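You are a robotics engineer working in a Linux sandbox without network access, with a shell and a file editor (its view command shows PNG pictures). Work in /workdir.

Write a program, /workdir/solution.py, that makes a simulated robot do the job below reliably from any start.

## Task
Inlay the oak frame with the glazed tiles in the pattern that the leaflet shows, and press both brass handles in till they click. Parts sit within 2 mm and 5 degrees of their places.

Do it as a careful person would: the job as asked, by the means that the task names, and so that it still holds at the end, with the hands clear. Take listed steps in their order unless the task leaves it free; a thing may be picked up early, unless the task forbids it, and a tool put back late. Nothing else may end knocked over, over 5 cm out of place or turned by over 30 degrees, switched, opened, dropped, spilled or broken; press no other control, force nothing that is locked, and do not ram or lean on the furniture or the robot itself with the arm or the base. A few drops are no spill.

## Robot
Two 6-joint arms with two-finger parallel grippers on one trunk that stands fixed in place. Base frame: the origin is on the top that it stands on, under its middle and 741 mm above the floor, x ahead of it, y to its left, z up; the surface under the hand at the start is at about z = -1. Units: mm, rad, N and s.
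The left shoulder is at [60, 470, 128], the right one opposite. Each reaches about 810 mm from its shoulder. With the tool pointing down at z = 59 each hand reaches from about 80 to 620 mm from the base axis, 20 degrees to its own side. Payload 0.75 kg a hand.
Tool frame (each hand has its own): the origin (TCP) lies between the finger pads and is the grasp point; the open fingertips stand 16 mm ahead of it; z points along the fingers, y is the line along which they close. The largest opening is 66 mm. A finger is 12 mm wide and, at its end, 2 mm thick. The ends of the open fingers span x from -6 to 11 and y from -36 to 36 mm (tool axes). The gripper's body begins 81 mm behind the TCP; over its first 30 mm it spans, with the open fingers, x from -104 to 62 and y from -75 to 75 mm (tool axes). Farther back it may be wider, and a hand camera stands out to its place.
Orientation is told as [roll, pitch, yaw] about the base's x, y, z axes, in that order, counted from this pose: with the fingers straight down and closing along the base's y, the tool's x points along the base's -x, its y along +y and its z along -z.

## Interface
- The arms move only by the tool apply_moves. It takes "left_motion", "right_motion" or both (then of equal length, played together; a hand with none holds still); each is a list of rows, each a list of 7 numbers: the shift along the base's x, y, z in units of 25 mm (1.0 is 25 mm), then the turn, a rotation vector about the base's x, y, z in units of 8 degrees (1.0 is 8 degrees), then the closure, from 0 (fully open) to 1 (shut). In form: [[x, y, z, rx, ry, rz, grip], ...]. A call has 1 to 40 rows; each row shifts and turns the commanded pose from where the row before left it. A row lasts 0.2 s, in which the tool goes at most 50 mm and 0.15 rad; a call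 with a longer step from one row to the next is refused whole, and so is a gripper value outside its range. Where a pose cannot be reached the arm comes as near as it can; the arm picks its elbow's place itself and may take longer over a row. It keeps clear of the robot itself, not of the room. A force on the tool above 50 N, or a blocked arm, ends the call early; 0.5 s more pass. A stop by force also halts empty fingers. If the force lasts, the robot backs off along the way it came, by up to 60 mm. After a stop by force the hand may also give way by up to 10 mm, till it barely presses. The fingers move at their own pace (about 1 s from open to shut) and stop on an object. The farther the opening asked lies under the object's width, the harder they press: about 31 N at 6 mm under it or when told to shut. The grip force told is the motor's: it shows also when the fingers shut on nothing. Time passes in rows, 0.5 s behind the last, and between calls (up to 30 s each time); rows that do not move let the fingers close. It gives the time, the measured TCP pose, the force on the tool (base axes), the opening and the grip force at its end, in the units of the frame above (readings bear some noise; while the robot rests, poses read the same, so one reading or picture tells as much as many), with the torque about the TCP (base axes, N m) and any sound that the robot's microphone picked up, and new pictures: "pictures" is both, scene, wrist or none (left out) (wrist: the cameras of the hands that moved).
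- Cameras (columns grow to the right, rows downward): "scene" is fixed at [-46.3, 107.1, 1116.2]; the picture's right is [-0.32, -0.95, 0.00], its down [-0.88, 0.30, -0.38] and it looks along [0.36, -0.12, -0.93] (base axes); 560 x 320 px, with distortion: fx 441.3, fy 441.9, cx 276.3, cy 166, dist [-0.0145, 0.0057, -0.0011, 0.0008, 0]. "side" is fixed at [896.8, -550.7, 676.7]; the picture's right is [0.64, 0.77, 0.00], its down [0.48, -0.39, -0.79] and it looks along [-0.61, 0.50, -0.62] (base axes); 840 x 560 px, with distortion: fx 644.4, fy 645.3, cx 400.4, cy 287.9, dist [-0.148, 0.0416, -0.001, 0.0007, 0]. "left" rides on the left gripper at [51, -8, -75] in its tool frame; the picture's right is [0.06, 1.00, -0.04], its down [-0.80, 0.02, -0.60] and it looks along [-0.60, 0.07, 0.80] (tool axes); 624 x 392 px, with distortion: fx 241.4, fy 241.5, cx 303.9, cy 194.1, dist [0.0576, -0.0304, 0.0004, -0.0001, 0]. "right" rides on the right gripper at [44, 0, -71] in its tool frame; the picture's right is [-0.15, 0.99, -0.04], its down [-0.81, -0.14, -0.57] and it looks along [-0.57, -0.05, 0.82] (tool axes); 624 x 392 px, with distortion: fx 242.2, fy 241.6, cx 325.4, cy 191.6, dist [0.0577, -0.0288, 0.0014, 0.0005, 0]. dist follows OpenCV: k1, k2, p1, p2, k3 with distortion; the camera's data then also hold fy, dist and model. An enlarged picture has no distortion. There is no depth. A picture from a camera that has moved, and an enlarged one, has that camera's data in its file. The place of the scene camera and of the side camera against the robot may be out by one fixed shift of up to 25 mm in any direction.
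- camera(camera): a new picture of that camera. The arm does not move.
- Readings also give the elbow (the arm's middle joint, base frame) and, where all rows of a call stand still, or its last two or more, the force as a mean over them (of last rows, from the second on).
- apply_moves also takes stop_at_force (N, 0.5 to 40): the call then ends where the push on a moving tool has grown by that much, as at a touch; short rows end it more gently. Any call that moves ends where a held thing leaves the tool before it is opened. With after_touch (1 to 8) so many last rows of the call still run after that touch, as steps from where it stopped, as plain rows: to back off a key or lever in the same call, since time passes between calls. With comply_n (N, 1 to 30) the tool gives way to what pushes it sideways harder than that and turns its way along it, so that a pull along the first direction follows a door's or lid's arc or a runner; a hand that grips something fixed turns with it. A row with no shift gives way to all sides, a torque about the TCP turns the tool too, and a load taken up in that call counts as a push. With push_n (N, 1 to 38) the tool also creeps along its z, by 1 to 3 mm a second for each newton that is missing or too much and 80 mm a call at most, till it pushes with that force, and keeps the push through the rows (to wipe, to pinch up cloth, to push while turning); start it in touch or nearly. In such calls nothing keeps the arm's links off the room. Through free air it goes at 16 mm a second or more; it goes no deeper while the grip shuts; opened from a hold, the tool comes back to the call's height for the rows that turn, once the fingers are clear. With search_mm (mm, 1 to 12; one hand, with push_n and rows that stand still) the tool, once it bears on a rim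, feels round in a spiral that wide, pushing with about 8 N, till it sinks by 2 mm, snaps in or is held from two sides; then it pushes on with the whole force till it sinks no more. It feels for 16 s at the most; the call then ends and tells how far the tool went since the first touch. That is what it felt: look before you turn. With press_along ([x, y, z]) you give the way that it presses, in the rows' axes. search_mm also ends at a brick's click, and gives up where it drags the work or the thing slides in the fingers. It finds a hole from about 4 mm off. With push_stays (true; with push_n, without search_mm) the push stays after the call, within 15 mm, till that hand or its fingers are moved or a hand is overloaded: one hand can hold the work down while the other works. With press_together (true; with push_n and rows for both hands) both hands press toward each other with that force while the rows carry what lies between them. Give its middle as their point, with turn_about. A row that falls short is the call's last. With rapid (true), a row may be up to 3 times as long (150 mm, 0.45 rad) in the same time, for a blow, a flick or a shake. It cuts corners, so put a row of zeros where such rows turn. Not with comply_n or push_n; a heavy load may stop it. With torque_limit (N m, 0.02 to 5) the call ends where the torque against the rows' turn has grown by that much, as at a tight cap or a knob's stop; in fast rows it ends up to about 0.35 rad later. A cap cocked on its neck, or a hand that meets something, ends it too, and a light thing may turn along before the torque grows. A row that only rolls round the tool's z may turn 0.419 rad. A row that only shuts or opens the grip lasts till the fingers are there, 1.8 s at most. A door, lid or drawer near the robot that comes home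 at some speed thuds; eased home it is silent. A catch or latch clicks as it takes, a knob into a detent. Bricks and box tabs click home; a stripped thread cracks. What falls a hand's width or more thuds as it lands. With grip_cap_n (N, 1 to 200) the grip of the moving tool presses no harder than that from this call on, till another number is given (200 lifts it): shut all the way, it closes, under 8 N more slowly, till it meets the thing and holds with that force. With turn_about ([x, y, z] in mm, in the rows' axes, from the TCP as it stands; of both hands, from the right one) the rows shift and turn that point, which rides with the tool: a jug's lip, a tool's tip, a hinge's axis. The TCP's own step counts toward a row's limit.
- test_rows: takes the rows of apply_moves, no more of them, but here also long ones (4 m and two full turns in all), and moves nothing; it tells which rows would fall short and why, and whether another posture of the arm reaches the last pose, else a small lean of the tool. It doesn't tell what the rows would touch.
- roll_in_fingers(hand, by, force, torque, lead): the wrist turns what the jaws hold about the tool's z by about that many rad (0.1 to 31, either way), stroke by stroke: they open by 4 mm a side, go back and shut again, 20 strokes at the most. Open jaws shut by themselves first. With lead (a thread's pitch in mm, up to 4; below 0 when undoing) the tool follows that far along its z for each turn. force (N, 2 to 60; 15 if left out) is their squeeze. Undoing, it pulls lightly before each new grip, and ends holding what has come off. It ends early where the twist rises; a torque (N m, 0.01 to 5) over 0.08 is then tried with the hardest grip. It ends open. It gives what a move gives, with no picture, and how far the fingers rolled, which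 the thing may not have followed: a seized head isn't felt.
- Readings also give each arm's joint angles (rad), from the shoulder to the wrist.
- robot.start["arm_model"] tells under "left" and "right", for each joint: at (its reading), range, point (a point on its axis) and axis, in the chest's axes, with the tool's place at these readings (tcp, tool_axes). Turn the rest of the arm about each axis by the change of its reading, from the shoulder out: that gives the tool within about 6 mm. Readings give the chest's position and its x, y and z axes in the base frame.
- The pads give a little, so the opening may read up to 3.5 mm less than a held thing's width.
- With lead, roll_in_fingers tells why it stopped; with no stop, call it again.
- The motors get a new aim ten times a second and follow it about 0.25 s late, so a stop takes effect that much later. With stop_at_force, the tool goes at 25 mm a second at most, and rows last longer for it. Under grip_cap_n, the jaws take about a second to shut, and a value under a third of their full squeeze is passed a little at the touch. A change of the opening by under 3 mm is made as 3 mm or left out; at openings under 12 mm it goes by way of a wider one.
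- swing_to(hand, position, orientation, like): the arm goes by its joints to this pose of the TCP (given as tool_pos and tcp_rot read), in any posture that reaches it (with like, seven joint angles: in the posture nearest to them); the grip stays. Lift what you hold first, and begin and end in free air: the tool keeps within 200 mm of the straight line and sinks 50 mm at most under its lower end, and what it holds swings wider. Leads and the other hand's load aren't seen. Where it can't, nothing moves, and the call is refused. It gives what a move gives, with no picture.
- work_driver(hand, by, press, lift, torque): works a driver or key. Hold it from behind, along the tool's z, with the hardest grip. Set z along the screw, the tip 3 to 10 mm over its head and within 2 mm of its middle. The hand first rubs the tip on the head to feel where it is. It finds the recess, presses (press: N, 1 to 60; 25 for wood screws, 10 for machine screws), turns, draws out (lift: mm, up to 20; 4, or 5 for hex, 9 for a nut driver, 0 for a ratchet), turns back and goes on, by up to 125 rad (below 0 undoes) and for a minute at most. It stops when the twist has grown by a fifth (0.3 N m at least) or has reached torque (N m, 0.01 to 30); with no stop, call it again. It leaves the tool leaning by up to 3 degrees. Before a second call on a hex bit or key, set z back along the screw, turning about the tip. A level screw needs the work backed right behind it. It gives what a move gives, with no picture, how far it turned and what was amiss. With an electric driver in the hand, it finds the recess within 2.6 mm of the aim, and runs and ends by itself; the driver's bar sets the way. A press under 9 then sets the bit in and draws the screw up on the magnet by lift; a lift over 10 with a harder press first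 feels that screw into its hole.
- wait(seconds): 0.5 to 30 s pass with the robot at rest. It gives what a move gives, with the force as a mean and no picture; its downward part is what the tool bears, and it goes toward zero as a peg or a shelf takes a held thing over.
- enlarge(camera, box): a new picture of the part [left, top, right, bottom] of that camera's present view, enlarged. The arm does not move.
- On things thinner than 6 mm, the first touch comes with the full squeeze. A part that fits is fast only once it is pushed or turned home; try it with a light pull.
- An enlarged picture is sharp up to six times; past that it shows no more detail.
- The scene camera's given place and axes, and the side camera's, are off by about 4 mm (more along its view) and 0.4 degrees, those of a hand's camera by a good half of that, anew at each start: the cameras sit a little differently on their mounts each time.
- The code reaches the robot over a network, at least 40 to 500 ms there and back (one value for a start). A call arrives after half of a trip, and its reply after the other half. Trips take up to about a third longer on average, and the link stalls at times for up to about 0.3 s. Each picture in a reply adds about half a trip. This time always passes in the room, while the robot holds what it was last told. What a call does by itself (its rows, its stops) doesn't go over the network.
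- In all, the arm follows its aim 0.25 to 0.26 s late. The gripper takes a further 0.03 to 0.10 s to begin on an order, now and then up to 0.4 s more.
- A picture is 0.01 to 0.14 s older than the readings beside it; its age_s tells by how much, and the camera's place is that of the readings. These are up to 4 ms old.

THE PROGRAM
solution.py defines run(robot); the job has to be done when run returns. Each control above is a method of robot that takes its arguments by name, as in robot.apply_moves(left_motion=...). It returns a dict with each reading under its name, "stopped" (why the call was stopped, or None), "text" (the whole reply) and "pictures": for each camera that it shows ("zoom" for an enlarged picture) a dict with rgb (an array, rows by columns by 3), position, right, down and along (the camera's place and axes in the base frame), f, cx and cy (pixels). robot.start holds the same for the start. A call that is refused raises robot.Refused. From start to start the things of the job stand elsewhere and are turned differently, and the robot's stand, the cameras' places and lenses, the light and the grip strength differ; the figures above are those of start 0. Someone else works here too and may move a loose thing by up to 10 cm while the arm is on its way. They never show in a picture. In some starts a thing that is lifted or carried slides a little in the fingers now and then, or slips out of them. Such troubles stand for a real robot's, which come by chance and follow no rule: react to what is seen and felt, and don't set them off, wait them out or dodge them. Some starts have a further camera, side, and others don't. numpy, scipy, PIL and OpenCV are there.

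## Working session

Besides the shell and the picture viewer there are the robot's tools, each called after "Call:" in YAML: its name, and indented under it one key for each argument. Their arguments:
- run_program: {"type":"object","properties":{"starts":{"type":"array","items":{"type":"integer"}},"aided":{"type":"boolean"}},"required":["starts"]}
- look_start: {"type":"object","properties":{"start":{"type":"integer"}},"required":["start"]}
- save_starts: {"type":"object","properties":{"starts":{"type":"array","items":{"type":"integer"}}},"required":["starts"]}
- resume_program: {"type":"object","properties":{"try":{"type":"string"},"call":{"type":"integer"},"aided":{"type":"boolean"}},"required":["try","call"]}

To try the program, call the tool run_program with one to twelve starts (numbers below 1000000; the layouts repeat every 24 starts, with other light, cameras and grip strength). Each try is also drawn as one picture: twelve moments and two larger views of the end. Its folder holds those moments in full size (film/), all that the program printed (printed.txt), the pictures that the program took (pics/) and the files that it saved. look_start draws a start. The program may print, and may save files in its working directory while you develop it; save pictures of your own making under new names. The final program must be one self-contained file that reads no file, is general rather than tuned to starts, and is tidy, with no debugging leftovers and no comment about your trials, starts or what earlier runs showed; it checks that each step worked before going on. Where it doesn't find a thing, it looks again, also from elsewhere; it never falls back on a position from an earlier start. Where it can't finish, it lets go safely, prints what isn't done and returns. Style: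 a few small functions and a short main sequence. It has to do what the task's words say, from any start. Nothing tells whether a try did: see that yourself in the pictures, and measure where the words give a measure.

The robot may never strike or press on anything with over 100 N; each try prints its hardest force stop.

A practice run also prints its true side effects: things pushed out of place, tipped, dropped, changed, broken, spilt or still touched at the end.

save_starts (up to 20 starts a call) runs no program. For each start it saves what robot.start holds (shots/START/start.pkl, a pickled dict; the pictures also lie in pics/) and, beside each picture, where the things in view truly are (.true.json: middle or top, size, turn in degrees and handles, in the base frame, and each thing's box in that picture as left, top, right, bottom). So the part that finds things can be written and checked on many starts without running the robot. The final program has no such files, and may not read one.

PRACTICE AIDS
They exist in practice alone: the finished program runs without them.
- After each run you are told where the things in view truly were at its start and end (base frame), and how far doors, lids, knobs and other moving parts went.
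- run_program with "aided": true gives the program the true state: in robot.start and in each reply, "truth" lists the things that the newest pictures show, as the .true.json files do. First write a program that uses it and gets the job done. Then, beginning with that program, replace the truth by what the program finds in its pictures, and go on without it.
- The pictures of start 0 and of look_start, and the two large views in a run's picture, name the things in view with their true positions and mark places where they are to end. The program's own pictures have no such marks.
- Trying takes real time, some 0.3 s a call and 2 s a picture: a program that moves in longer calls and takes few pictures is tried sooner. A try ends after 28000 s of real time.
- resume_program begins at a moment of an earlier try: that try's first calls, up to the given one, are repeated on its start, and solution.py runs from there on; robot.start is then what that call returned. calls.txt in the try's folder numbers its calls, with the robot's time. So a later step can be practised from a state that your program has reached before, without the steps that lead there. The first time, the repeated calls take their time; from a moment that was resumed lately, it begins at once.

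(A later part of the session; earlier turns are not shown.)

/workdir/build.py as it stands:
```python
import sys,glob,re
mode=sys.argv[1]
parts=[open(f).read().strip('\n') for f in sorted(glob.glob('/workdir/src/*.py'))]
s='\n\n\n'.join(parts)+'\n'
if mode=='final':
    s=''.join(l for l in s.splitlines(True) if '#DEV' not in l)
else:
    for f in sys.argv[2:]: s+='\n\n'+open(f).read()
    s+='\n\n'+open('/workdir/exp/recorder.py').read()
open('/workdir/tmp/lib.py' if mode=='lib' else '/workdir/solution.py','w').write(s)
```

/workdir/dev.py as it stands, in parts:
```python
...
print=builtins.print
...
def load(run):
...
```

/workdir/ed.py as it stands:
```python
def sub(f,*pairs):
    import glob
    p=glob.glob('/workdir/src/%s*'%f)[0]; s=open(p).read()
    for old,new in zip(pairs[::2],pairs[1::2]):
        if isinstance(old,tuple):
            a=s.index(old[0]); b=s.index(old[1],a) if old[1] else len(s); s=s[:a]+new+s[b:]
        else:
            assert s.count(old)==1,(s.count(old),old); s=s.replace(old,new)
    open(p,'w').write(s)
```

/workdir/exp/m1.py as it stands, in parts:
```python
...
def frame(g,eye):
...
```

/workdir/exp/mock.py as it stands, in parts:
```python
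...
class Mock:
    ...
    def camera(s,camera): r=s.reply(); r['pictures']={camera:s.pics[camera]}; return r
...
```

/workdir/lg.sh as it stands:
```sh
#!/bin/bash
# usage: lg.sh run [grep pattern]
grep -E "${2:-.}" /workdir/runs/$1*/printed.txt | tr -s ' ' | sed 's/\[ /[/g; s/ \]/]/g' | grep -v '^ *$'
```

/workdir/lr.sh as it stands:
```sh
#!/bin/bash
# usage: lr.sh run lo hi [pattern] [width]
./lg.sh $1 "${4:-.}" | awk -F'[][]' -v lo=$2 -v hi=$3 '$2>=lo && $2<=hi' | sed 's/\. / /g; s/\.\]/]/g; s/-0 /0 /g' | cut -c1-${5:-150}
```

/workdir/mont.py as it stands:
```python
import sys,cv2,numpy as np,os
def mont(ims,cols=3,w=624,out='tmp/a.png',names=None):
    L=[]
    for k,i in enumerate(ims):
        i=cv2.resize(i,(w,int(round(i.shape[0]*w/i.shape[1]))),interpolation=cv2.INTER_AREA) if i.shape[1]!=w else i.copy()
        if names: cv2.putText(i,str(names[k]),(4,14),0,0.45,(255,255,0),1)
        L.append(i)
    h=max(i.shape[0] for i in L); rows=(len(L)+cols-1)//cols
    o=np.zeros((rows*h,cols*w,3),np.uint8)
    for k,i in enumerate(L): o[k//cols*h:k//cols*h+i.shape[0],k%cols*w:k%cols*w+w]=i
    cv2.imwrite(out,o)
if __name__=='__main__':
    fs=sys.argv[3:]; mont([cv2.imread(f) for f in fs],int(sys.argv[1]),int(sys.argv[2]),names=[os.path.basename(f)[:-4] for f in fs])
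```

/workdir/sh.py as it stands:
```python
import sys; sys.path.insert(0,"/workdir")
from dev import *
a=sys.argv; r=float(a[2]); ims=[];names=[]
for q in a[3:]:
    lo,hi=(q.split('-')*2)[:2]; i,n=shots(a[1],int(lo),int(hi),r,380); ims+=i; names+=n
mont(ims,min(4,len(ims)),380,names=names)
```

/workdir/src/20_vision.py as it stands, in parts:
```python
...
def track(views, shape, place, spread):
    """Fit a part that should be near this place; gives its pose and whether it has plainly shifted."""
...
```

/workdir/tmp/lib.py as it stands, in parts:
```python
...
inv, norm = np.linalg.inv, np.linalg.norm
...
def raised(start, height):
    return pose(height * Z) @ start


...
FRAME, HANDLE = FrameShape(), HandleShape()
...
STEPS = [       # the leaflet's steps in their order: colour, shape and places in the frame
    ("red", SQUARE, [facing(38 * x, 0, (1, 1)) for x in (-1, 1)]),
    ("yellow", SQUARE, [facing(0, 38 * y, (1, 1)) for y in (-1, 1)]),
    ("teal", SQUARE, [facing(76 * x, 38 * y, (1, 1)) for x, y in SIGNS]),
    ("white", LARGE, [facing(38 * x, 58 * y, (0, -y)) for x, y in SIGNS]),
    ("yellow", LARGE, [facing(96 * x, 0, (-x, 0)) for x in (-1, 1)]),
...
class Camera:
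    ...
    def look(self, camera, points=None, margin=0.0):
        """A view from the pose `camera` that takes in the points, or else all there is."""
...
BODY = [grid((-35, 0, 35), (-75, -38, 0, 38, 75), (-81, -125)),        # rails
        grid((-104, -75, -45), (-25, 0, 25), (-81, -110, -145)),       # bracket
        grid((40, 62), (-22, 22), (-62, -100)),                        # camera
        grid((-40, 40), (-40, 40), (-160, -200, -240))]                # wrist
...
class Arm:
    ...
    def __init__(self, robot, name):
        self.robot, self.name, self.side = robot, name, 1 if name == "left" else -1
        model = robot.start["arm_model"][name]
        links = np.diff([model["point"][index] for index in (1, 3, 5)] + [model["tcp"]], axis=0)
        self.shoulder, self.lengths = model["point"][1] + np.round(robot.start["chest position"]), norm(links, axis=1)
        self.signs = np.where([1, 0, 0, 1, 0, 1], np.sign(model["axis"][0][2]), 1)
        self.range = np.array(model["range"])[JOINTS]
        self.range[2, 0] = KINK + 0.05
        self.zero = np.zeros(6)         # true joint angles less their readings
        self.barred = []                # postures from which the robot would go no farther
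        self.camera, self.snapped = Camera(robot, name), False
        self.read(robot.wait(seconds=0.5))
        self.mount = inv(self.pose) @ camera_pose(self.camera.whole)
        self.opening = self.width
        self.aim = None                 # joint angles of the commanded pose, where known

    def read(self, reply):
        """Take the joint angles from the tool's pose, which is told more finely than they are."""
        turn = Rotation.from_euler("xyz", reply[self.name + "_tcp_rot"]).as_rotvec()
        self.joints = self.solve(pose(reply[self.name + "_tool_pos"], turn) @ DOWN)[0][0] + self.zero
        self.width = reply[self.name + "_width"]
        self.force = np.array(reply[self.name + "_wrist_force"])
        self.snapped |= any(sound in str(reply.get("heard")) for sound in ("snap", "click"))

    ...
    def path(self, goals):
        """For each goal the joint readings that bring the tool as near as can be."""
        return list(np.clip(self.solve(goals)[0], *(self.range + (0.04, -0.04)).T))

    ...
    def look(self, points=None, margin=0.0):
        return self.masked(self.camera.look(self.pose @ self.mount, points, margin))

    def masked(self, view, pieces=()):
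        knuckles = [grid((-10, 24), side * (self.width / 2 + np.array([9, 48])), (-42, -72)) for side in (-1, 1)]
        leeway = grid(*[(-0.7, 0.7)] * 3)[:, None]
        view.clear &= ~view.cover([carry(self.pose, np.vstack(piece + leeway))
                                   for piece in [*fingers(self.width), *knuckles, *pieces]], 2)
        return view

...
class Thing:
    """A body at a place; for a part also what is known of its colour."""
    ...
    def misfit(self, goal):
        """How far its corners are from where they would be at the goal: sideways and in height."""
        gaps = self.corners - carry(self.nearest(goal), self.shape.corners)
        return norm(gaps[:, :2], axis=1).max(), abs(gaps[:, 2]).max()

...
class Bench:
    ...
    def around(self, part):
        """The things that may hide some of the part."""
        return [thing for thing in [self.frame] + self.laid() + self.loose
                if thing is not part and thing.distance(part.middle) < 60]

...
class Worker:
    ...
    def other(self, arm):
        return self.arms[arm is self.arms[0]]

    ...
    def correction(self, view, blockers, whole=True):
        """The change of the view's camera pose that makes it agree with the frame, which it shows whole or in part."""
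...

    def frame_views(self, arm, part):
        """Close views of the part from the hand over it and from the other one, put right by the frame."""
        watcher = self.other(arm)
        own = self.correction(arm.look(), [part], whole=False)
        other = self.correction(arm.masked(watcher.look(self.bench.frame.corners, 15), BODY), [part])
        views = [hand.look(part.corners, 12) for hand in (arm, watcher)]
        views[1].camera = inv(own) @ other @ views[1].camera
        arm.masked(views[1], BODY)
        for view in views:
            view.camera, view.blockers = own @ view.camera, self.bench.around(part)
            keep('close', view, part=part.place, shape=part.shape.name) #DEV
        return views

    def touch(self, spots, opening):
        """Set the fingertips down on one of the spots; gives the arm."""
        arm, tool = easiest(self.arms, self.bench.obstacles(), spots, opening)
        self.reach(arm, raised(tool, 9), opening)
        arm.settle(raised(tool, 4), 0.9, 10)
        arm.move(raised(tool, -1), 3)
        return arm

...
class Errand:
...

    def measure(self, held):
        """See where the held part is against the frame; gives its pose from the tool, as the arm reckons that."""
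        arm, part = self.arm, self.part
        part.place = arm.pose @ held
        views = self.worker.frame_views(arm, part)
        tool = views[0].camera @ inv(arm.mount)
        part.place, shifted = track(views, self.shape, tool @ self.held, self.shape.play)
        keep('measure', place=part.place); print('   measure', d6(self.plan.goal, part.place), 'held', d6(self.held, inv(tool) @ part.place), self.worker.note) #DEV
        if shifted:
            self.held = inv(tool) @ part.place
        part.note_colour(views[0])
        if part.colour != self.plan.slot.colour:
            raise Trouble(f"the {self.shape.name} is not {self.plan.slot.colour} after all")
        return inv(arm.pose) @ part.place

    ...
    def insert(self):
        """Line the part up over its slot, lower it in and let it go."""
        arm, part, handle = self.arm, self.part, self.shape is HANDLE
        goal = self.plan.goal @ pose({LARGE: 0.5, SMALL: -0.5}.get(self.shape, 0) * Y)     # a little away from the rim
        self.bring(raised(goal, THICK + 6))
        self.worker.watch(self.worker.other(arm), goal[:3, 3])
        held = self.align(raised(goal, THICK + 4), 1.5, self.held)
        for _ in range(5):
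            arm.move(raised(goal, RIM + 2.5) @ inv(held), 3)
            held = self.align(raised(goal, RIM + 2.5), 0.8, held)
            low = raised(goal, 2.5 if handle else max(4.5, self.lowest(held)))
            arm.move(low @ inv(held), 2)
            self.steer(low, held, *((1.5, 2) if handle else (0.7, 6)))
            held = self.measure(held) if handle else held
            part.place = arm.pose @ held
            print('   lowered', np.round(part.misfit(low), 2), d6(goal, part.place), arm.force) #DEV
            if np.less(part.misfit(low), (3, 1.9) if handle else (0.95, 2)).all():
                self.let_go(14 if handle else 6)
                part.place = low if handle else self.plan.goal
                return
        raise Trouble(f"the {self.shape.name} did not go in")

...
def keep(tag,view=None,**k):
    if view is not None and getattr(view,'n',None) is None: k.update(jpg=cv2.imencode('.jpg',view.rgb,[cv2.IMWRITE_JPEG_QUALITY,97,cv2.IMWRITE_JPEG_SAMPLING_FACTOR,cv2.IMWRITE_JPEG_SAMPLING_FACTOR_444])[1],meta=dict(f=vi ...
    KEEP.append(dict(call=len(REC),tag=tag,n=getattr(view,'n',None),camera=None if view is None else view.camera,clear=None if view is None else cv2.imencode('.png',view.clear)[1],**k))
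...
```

```bash
cd /workdir && cat > exp/t_low.py <<'E'
import sys,re; sys.path.insert(0,'/workdir')
from dev import *
for run in sys.argv[1:]:
    st,rec,K,view=load(run)
    txt=open(glob.glob('/workdir/runs/%s*'%run)[0]+'/printed.txt').read()
    calls=[int(c) for c in re.findall(r'\[(\d+)\] +lowered',txt)]
    M=[i for i,k in enumerate(K) if k['tag']=='measure' and K[i-1].get('shape')=='handle']
    for a,b in zip(M,M[1:]):
        if K[b]['call'] not in calls: continue
        own=lambda i: K[i-4]['nominal']@inv(K[i-4]['frame'])
        vs=[view(K[b-2]),view(K[b-1])]; frame=K[b-4]['nominal']
        vs[0].camera=own(a)@inv(own(b))@vs[0].camera
        prior=vs[0].camera@inv(K[a-2]['camera'])@K[a]['place']
        for v in vs: v.blockers=[Thing(FRAME,frame)]
        try: pl,sh=track(vs,HANDLE,prior,HANDLE.play)
        except Trouble as t: print(t); continue
        goals=[frame@p for p in STEPS[-1][2]]; g=min(goals,key=lambda g:norm((g-pl)[:3,3]))
        print(run,K[b]['call'],np.round(Thing(HANDLE,K[b]['place']).misfit(raised(g,2.5)),2),'->',np.round(Thing(HANDLE,pl).misfit(raised(g,2.5)),2),sh)
E
OMP_NUM_THREADS=1 python3 exp/t_low.py 023_start118 023_start139 022_start102 022_start110 022_start113 023_start132; sed -n '/^def fit/,/^class Camera/p' src/20_vision.py
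```

```text
      track 0.85 0.85 [-0.2  0.3  0.2 -0.4  0.3 -0.9]
023_start118 1058 [1.29 1.21] -> [0.59 0.91] False
      track 0.91 0.92 [ 0.  -0.1 -0.  -0.3 -0.   0. ]
023_start118 1239 [4.72 2.85] -> [0.73 0.52] False
      track 0.77 0.62 [ 0.3  1.2 -0.8 -1.  -1.4 -2.5]
023_start118 1296 [5.32 8.91] -> [1.76 7.78] False
      track 0.85 0.87 [ 0.1 -0.3  0.  -0.5 -0.1  0.2]
023_start118 1477 [3.24 3.58] -> [1.63 2.36] False
      track 0.49 0.78 [ 0.2  0.2  1.4 -1.6 -1.9 -0.1]
023_start118 1497 [3.14 7.6 ] -> [2.79 6.28] True
      track 0.8 0.82 [ 0.1 -0.   0.2  0.8 -0.5  0.2]
023_start118 1531 [3.56 7.76] -> [2.6  5.75] False
      track 0.9 0.9 [ 0.   0.3  0.   0.7 -0.1 -0.3]
023_start118 1550 [3.45 1.62] -> [0.8  0.43] False
      track 0.95 0.95 [ 0.  -0.   0.1  0.3  0.1  0.1]
023_start118 1576 [4.07 1.67] -> [0.61 0.92] False
      track 0.94 0.96 [-0.  -0.4  0.1 -0.3  0.2  0.5]
023_start118 1701 [3.28 1.43] -> [0.95 0.19] False
      track 0.86 0.84 [ 0.  -0.1  0.  -0.1 -0.1 -0.1]
023_start118 1738 [3.6  3.21] -> [1.22 1.82] False
      track 0.9 0.9 [ 0.2  1.1 -0.5  0.1 -0.9 -1.8]
023_start118 1766 [3.83 2.55] -> [1.04 0.43] False
      track 0.94 0.93 [ 0.   0.1  0.   0.3 -0.1 -0.2]
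023_start118 1802 [3.66 1.43] -> [0.89 0.89] False
      track 0.94 0.92 [ 0.   0.   0.   0.  -0.  -0.1]
023_start118 1848 [0.54 1.27] -> [0.4  1.43] False
      track 0.9 0.89 [-0.  -0.3  0.  -0.5 -0.1 -0.4]
023_start139 1815 [2.44 5.34] -> [3.58 5.53] False
      track 0.93 0.94 [ 0.1 -0.6  0.1 -0.8 -0.3 -0.8]
023_start139 1863 [1.72 1.44] -> [0.7  1.11] False
      track 0.92 0.96 [ 0.   0.2  0.1 -0.3 -0.2  0.3]
023_start139 1967 [1.33 0.39] -> [1.5  0.66] False
      track 0.93 0.94 [-0.1  0.7 -0.1  1.   0.5  0.8]
022_start102 2159 [1.51 2.13] -> [0.32 1.66] False
      track 0.92 0.94 [-0.  -0.2 -0.  -0.7  0.  -0.1]
022_start102 2181 [1.5  2.13] -> [0.51 1.41] False
      track 0.95 0.95 [ 0.  -0.   0.1  0.5 -0.1 -0.2]
022_start102 2199 [1.91 0.77] -> [0.51 0.16] False
      track 0.93 0.99 [ 0.   0.3 -0.2  1.1 -0.1 -0.2]
022_start102 2285 [1.81 0.84] -> [0.96 1.27] True
      track 0.97 0.96 [ 0.  -0.3  0.2  0.  -0.3 -0.7]
022_start110 1690 [0.59 1.6 ] -> [0.67 1.68] False
      track 0.88 0.87 [ 0.   0.1  0.1 -0.2 -0.   0.3]
022_start110 1780 [1.  2.2] -> [1.18 1.7 ] False
      track 0.92 0.95 [ 0.   0.4  0.1  0.8 -0.2  0.2]
022_start110 1814 [0.49 1.76] -> [0.46 1.64] False
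      track 0.94 0.93 [ 0.   0.3 -0.   0.7 -0.   0.1]
022_start113 1222 [1.25 1.39] -> [0.78 1.3 ] False
      track 0.92 0.94 [-0.   0.2 -0.2  1.7 -0.1 -0.4]
022_start113 1348 [2.88 0.77] -> [1.67 0.91] False
      track 0.94 0.97 [ 0.  -0.2 -0.1 -0.6 -0.  -0.2]
023_start132 1829 [1.12 1.7 ] -> [1.01 1.71] False
      track 0.7 0.68 [-0.1  0.8  0.1  1.3 -0.1  0.5]
023_start132 1907 [1.26 0.61] -> [0.96 0.4 ] False
def fit(views, shape, place, reach=3.0, spread=(10.0, 10 * DEG), prior=None):
    """Pull the shape's edges onto the pictures' edges, starting within `reach` mm.

    `spread` tells how far the pose may be from the prior, in shift and turn or for each of
    the six ways. Gives the pose and the share of the edges found, in the direction where it is least.
    """
    prior = place if prior is None else prior
    hold = np.diag(np.repeat(spread, 6 // len(spread)) ** -2.0)
    for narrowing in (0, 0.2, 0.4, 0.6, 0.8, 1, 1):
        rows = [np.zeros((0, 11))]
        for view in views:
            points, pixels, normals, seconds = view.outline(shape, place)
            if len(points):
                depth = carry(inv(view.camera), points)[:, 2:]
                pull = np.c_[view.f * normals, -(normals * (pixels - view.centre)).sum(1)]
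                pull = pull / depth @ view.camera[:3, :3].T
                wide, narrow = np.maximum(2, np.array([reach, 1.1]) * view.f / np.median(depth))
                span = wide * (narrow / wide) ** narrowing
                offsets, strengths = view.edge_offsets(pixels, normals, seconds, span)
                trust = np.minimum(1, strengths / max(0.04, 0.2 * np.quantile(strengths, 0.75))) ** 2
                rows.append(np.c_[np.c_[pull, np.cross(points - place[:3, 3], pull), offsets] / narrow,
                                  trust, np.full(len(trust), span / narrow), normals])
        rows = np.vstack(rows)
        if len(rows) < 12:
            return place, 0.0
        slopes, (offsets, trust, spans), normals, change = rows[:, :6], rows[:, 6:9].T, rows[:, 9:], np.zeros(6)
        back = hold @ between(place, prior)
        for scales in np.outer(np.geomspace(1, 0.25, 7), spans):
            weighted = slopes.T * trust / (1 + ((offsets - slopes @ change) / scales) ** 2) / (2 * scales) ** 2
            change = np.linalg.solve(weighted @ slopes + hold, weighted @ offsets + back)
        place = moved(place, change)
    found = normals.T * trust * (abs(offsets - slopes @ change) < 0.5) @ normals
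    return place, np.linalg.eigvals(found @ inv(normals.T @ normals + 0.5 * np.eye(2))).real.min()


def search(view, shape, guesses, radius, grain=1.5, count=4):
    """Slide each guessed pose sideways by up to `radius` mm; gives the best few."""
    if not guesses:
        return []
    depth = carry(inv(view.camera), guesses[0][:3, 3])[2]
    shrink = max(1.0, grain * view.f / depth)
    span = int(radius * view.f / depth / shrink) + 1
    maps = np.pad(view.edge_maps(shrink), ((0, 0), (span, span + 1), (span, span + 1)), constant_values=0.2)
    windows = np.lib.stride_tricks.sliding_window_view(maps, (2 * span + 1,) * 2, axis=(1, 2))
    results, favour = [], 0
    if isinstance(shape, TileShape):
        middle, slides = carry(guesses[0], shape.middle), (np.indices(windows.shape[-2:]).T - span) * shrink
        favour = view.salience(view.ground(view.pixels(middle) + slides.reshape(-1, 2), middle[2]))
        favour = cv2.blur(favour.clip(0, 2 * SALIENT).reshape(slides.shape[:2]), (7, 7))
    for guess in guesses:
        _, pixels, normals, _ = view.outline(shape, guess)
        if len(pixels) >= 12:
            ways = np.round(heading(normals.T) * WAYS / np.pi).astype(int) % WAYS
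            columns, rows = ((pixels + 0.5) / shrink).astype(int).T
            thin = slice(None, None, 1 + len(ways) // 150)
            weights = ((normals[thin] @ normals[thin].T) ** 8).sum(1) ** -0.5     # short edges count, too
            scores = np.tensordot(np.float32(weights / weights.sum()), windows[ways[thin], rows[thin], columns[thin]], 1) + favour
            row, column = np.unravel_index(scores.argmax(), scores.shape)
            results.append((scores.max(), guess, np.array([column - span, row - span]) * shrink))
    return [pose(view.ground(view.pixels(guess[:3, 3]) + slide, guess[2, 3])[0] - guess[:3, 3]) @ guess
            for _, guess, slide in sorted(results, key=lambda result: -result[0])[:count]]


def best_fit(views, shape, guesses, **options):
    fits = [fit(views, shape, guess, **options) for guess in guesses]
    return max(fits, key=lambda result: result[1], default=(None, 0.0))


def track(views, shape, place, spread):
    """Fit a part that should be near this place; gives its pose and whether it has plainly shifted."""
    near, found = fit(views, shape, place, 3, spread)
    free, better = fit(views, shape, place, 6, (5, 10 * DEG))
    if max(found, better) < 0.7 and shape is HANDLE:
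        guesses = [place @ pose(spot, turn) @ pose(-spot)
                   for spot, turn in product(grid((-35, 35), [0], [14]), 10 * DEG * np.array([X, -X, Z, -Z]))]
        free, better = best_fit(views, shape, [place] + guesses, reach=6, spread=(5, 10 * DEG))
    print('      track', round(found, 2), round(better, 2), d6(near, free)) #DEV
    if max(found, better) < 0.4:
        raise Trouble(f"the {shape.name} was lost from sight")
    return (free, True) if better > found + (0.04 if shape is HANDLE else 0.2) else (near, False)


class Camera:
```

```bash
cd /workdir && python3 - <<'E'
from ed import sub
sub('70', ('    def frame_views','    def touch'), '''    def frame_views(self, arm, part, low=False):
        """Close views of the part from the hand over it and from the other one, put right by the frame.

        A hand that has just gone `low` sees the frame edge-on, so it keeps its last correction.
        """
        watcher, views = self.other(arm), []
        if not low:
            arm.correction = self.correction(arm.look(), [part], whole=False)
        watcher.correction = self.correction(arm.masked(watcher.look(self.bench.frame.corners, 15), BODY), [part])
        views = [hand.look(part.corners, 12) for hand in (arm, watcher)]
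        views[1].camera = inv(arm.correction) @ watcher.correction @ views[1].camera
        arm.masked(views[1], BODY)
        for view in views:
            view.camera, view.blockers = arm.correction @ view.camera, self.bench.around(part)
            keep('close', view, part=part.place, shape=part.shape.name) #DEV
        return views

''', 'watcher, views = self.other(arm), []', 'watcher = self.other(arm)')
sub('30', '''        self.opening = self.width
''','''        self.correction = np.eye(4)     # what the frame last showed to be amiss with the camera's pose
        self.opening = self.width
''')
sub('80', 'def measure(self, held):', 'def measure(self, held, low=False):', 'self.worker.frame_views(arm, part)\n        tool', 'self.worker.frame_views(arm, part, low)\n        tool',
 'held = self.measure(held) if handle else held', 'held = self.measure(held, low=True) if handle else held')
E
for a in "023_start139 118 160" "023_start139 322 350" "023_start139 495 518" "023_start139 1515 1545" "023_start139 1600 1632"; do ./lr.sh $a 'NEXT|plan|TROUBLE|gripped|inspect|lowered|SEAT|again|measure|track' 190; echo; done
```

```text
[128] NEXT red square [459.9 -468.3 -0.4 5.8 -10.6 55.2] [0.6 0.26]
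[133] inspect r 0.99 [463.8 -466 1.7 4.8 -18 54.7] [0.4 1.1 -3.4 0 0 0] [0.85 0.52]
[133] plan 0 right cost 3.1 pick [464.4 -468.4 24.4 4.6 -10.1 55.3] [0 0 0] put [308.1 -17.8 35.1 0 8 131.6]
[135] track 0.22 0.3 [1.4 -1 0.7 -1.4 0.7 -4.9]
[135] Trying again: the square was lost from sight
[135] TROUBLE the square was lost from sight ['pick', 'look_again', 'track']
[158] NEXT red square [366.1 -492 -8.1 0 0 29.7] [0.41 0.12]

[331] track 0.49 0.47 [0 -0.2 -0.1 -0.2 -0.2 -1]
[331] measure [1.4 -0.6 10.8 0 -0.1 -0.2] held [0.4 0.1 0.1 0.1 0 0.1] F0.91 [-1.2 1.4 0.2]|F0.88 [-5.3 3.4 -2]
[347] track 0.53 0.51 [0.1 -0.3 0 -0.5 -0.2 -0.7]
[347] measure [1.1 -0.8 10.7 0.2 0.6 0.5] held [0.4 0 0 0 0 0.1] F0.88 [-1.2 1.6 0.3]|F0.89 [-5.5 3.6 -2]
[347] Trying again: the square could not be lined up
[347] TROUBLE the square could not be lined up ['insert', 'align']

[498] inspect r 0.99 [249 -237.7 4 0 0 51.5] [0 0 -0.2 -0.2 0.2 -0] [0.25 1.7]
[498] plan 0 right cost 2.9 pick [251.1 -235.1 26.8 0 0 51.5] [0 0 0] put [353.3 17.5 35.7 0 0 41.7]
[500] track 0.98 0.98 [-0.1 0.2 -0.4 0.5 0.9 0.1]
[500] again [1.1 0.2 0.3 0 0 0.1]
[503] gripped [0.32 -0.63 -1.03] 49.7 50.0 [0.3 -2.2 2.9]
[505] track 0.37 0.48 [-0.8 -3.7 -2.7 1.1 13.1 1.7]
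[505] again [0.1 0 0 0 0 0.1]
[516] track 0.23 0.26 [-2.4 -1.1 0.2 0.8 2.4 3.1]
[516] Trying again: the square was lost from sight
[516] TROUBLE the square was lost from sight ['insert', 'align', 'measure', 'track']

[1517] inspect l 0.97 [497.7 386.6 3.9 0 0 -10.5] [1.8 -0.5 -5.6 -3.6 1.6 -0] [0.86 0.51]
[1519] track 0.94 0.98 [1 -0.5 -2.9 -3.5 2.4 -0.2]
[1519] again [0.9 -0.5 0.2 0 0 -0.3]
[1522] gripped [0.56 0.38 -0.45] 20.3 21.4 [-0.1 1.5 2.7]
[1524] track 0.96 0.96 [0.6 -0.5 -1.5 -1.8 0.7 -0.1]
[1524] again [0.2 -0.7 0.4 0 0 0.2]
[1534] track 0.52 0.64 [2.2 -1.5 -4.3 -0.4 0.3 -0.2]
[1534] measure [0.9 -1.4 18.9 -0.3 -0.5 -0.1] held [0 0.1 0.2 0 0 0] F0.97 [-0.5 0.9 -1.4]|F0.99 [-1.5 -0.3 0.9]
[1542] track 0.57 0.77 [1.9 -2.1 -4.6 -2.2 2.2 -0.9]
[1542] measure [0.8 -1.7 12.7 -2 2.4 -1] held [-2.7 0 5 3.1 -0.2 1] F0.95 [-0.7 0.5 -1.3]|F0.96 [-1.5 -0.3 0.9]
[1542] Trying again: the small triangle could not be lined up
[1542] TROUBLE the small triangle could not be lined up ['insert', 'align']

[1614] track 0.72 0.88 [2.9 -1.4 -4.9 1.2 -1.6 0.2]
[1614] measure [-1.6 0.6 12.3 0.2 0.2 -0] held [0.5 0 -0.3 0 0 -0] F0.94 [-0.4 0.6 -1.4]|F0.99 [-0.9 -0.5 0.7]
[1630] track 0.66 0.94 [2.2 -1.7 -4 1.3 -0.1 0.9]
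[1630] measure [0.7 -3.6 6.4 1.9 -0.9 0.4] held [-2.5 0.5 4.3 -0.9 0.9 -0.8] F0.98 [-0.4 0.6 -1.4]|F0.99 [-0.7 -1 1]
[1630] Trying again: the small triangle could not be lined up
[1630] TROUBLE the small triangle could not be lined up ['insert', 'align']
```

```bash
cd /workdir && OMP_NUM_THREADS=1 python3 sh.py 023_start139 55 135 347 505 516 1517 1524 1534 1542 1630; ./lr.sh 023_start139 230 347 'NEXT|plan|gripped|again|measure' 170
```

```text
[235] measure [0.9 -1 11.1 -0.1 0.2 -0.3] held [0.3 0.1 0 0 0 -0] F0.91 [-0.6 0.2 0.1]|F0.90 [-4.3 2.2 -1.8]
[251] measure [0.9 -1.1 11.3 0.1 -0.1 0] held [0.4 0 -0.2 0 0 0.1] F0.89 [-0.5 0.5 -0]|F0.89 [-4.4 2.4 -1.8]
[267] measure [2.4 0.3 11.1 0 -0.1 0.2] held [0.4 0 -0.1 0 0 0] F0.92 [-0.8 0.6 0]|F0.89 [-4.6 2.5 -1.9]
[283] measure [2.1 -0.1 10.8 0.5 0.4 -0.1] held [0.4 0.1 -0.1 0 0 0.1] F0.91 [-0.9 0.8 0]|F0.88 [-4.8 2.7 -1.9]
[299] measure [2.1 0 10.7 0.2 -0.1 -0] held [0.4 0 0.1 0 0 0.1] F0.90 [-1.1 1 0.2]|F0.87 [-5 3 -1.9]
[315] measure [1.4 -0.6 11 0 0 0] held [0.4 0 0 0.1 0 0.2] F0.92 [-1.3 1.1 -0.1]|F0.88 [-5.2 3.2 -1.9]
[331] measure [1.4 -0.6 10.8 0 -0.1 -0.2] held [0.4 0.1 0.1 0.1 0 0.1] F0.91 [-1.2 1.4 0.2]|F0.88 [-5.3 3.4 -2]
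[347] measure [1.1 -0.8 10.7 0.2 0.6 0.5] held [0.4 0 0 0 0 0.1] F0.88 [-1.2 1.6 0.3]|F0.89 [-5.5 3.6 -2]
[347] Trying again: the square could not be lined up
```

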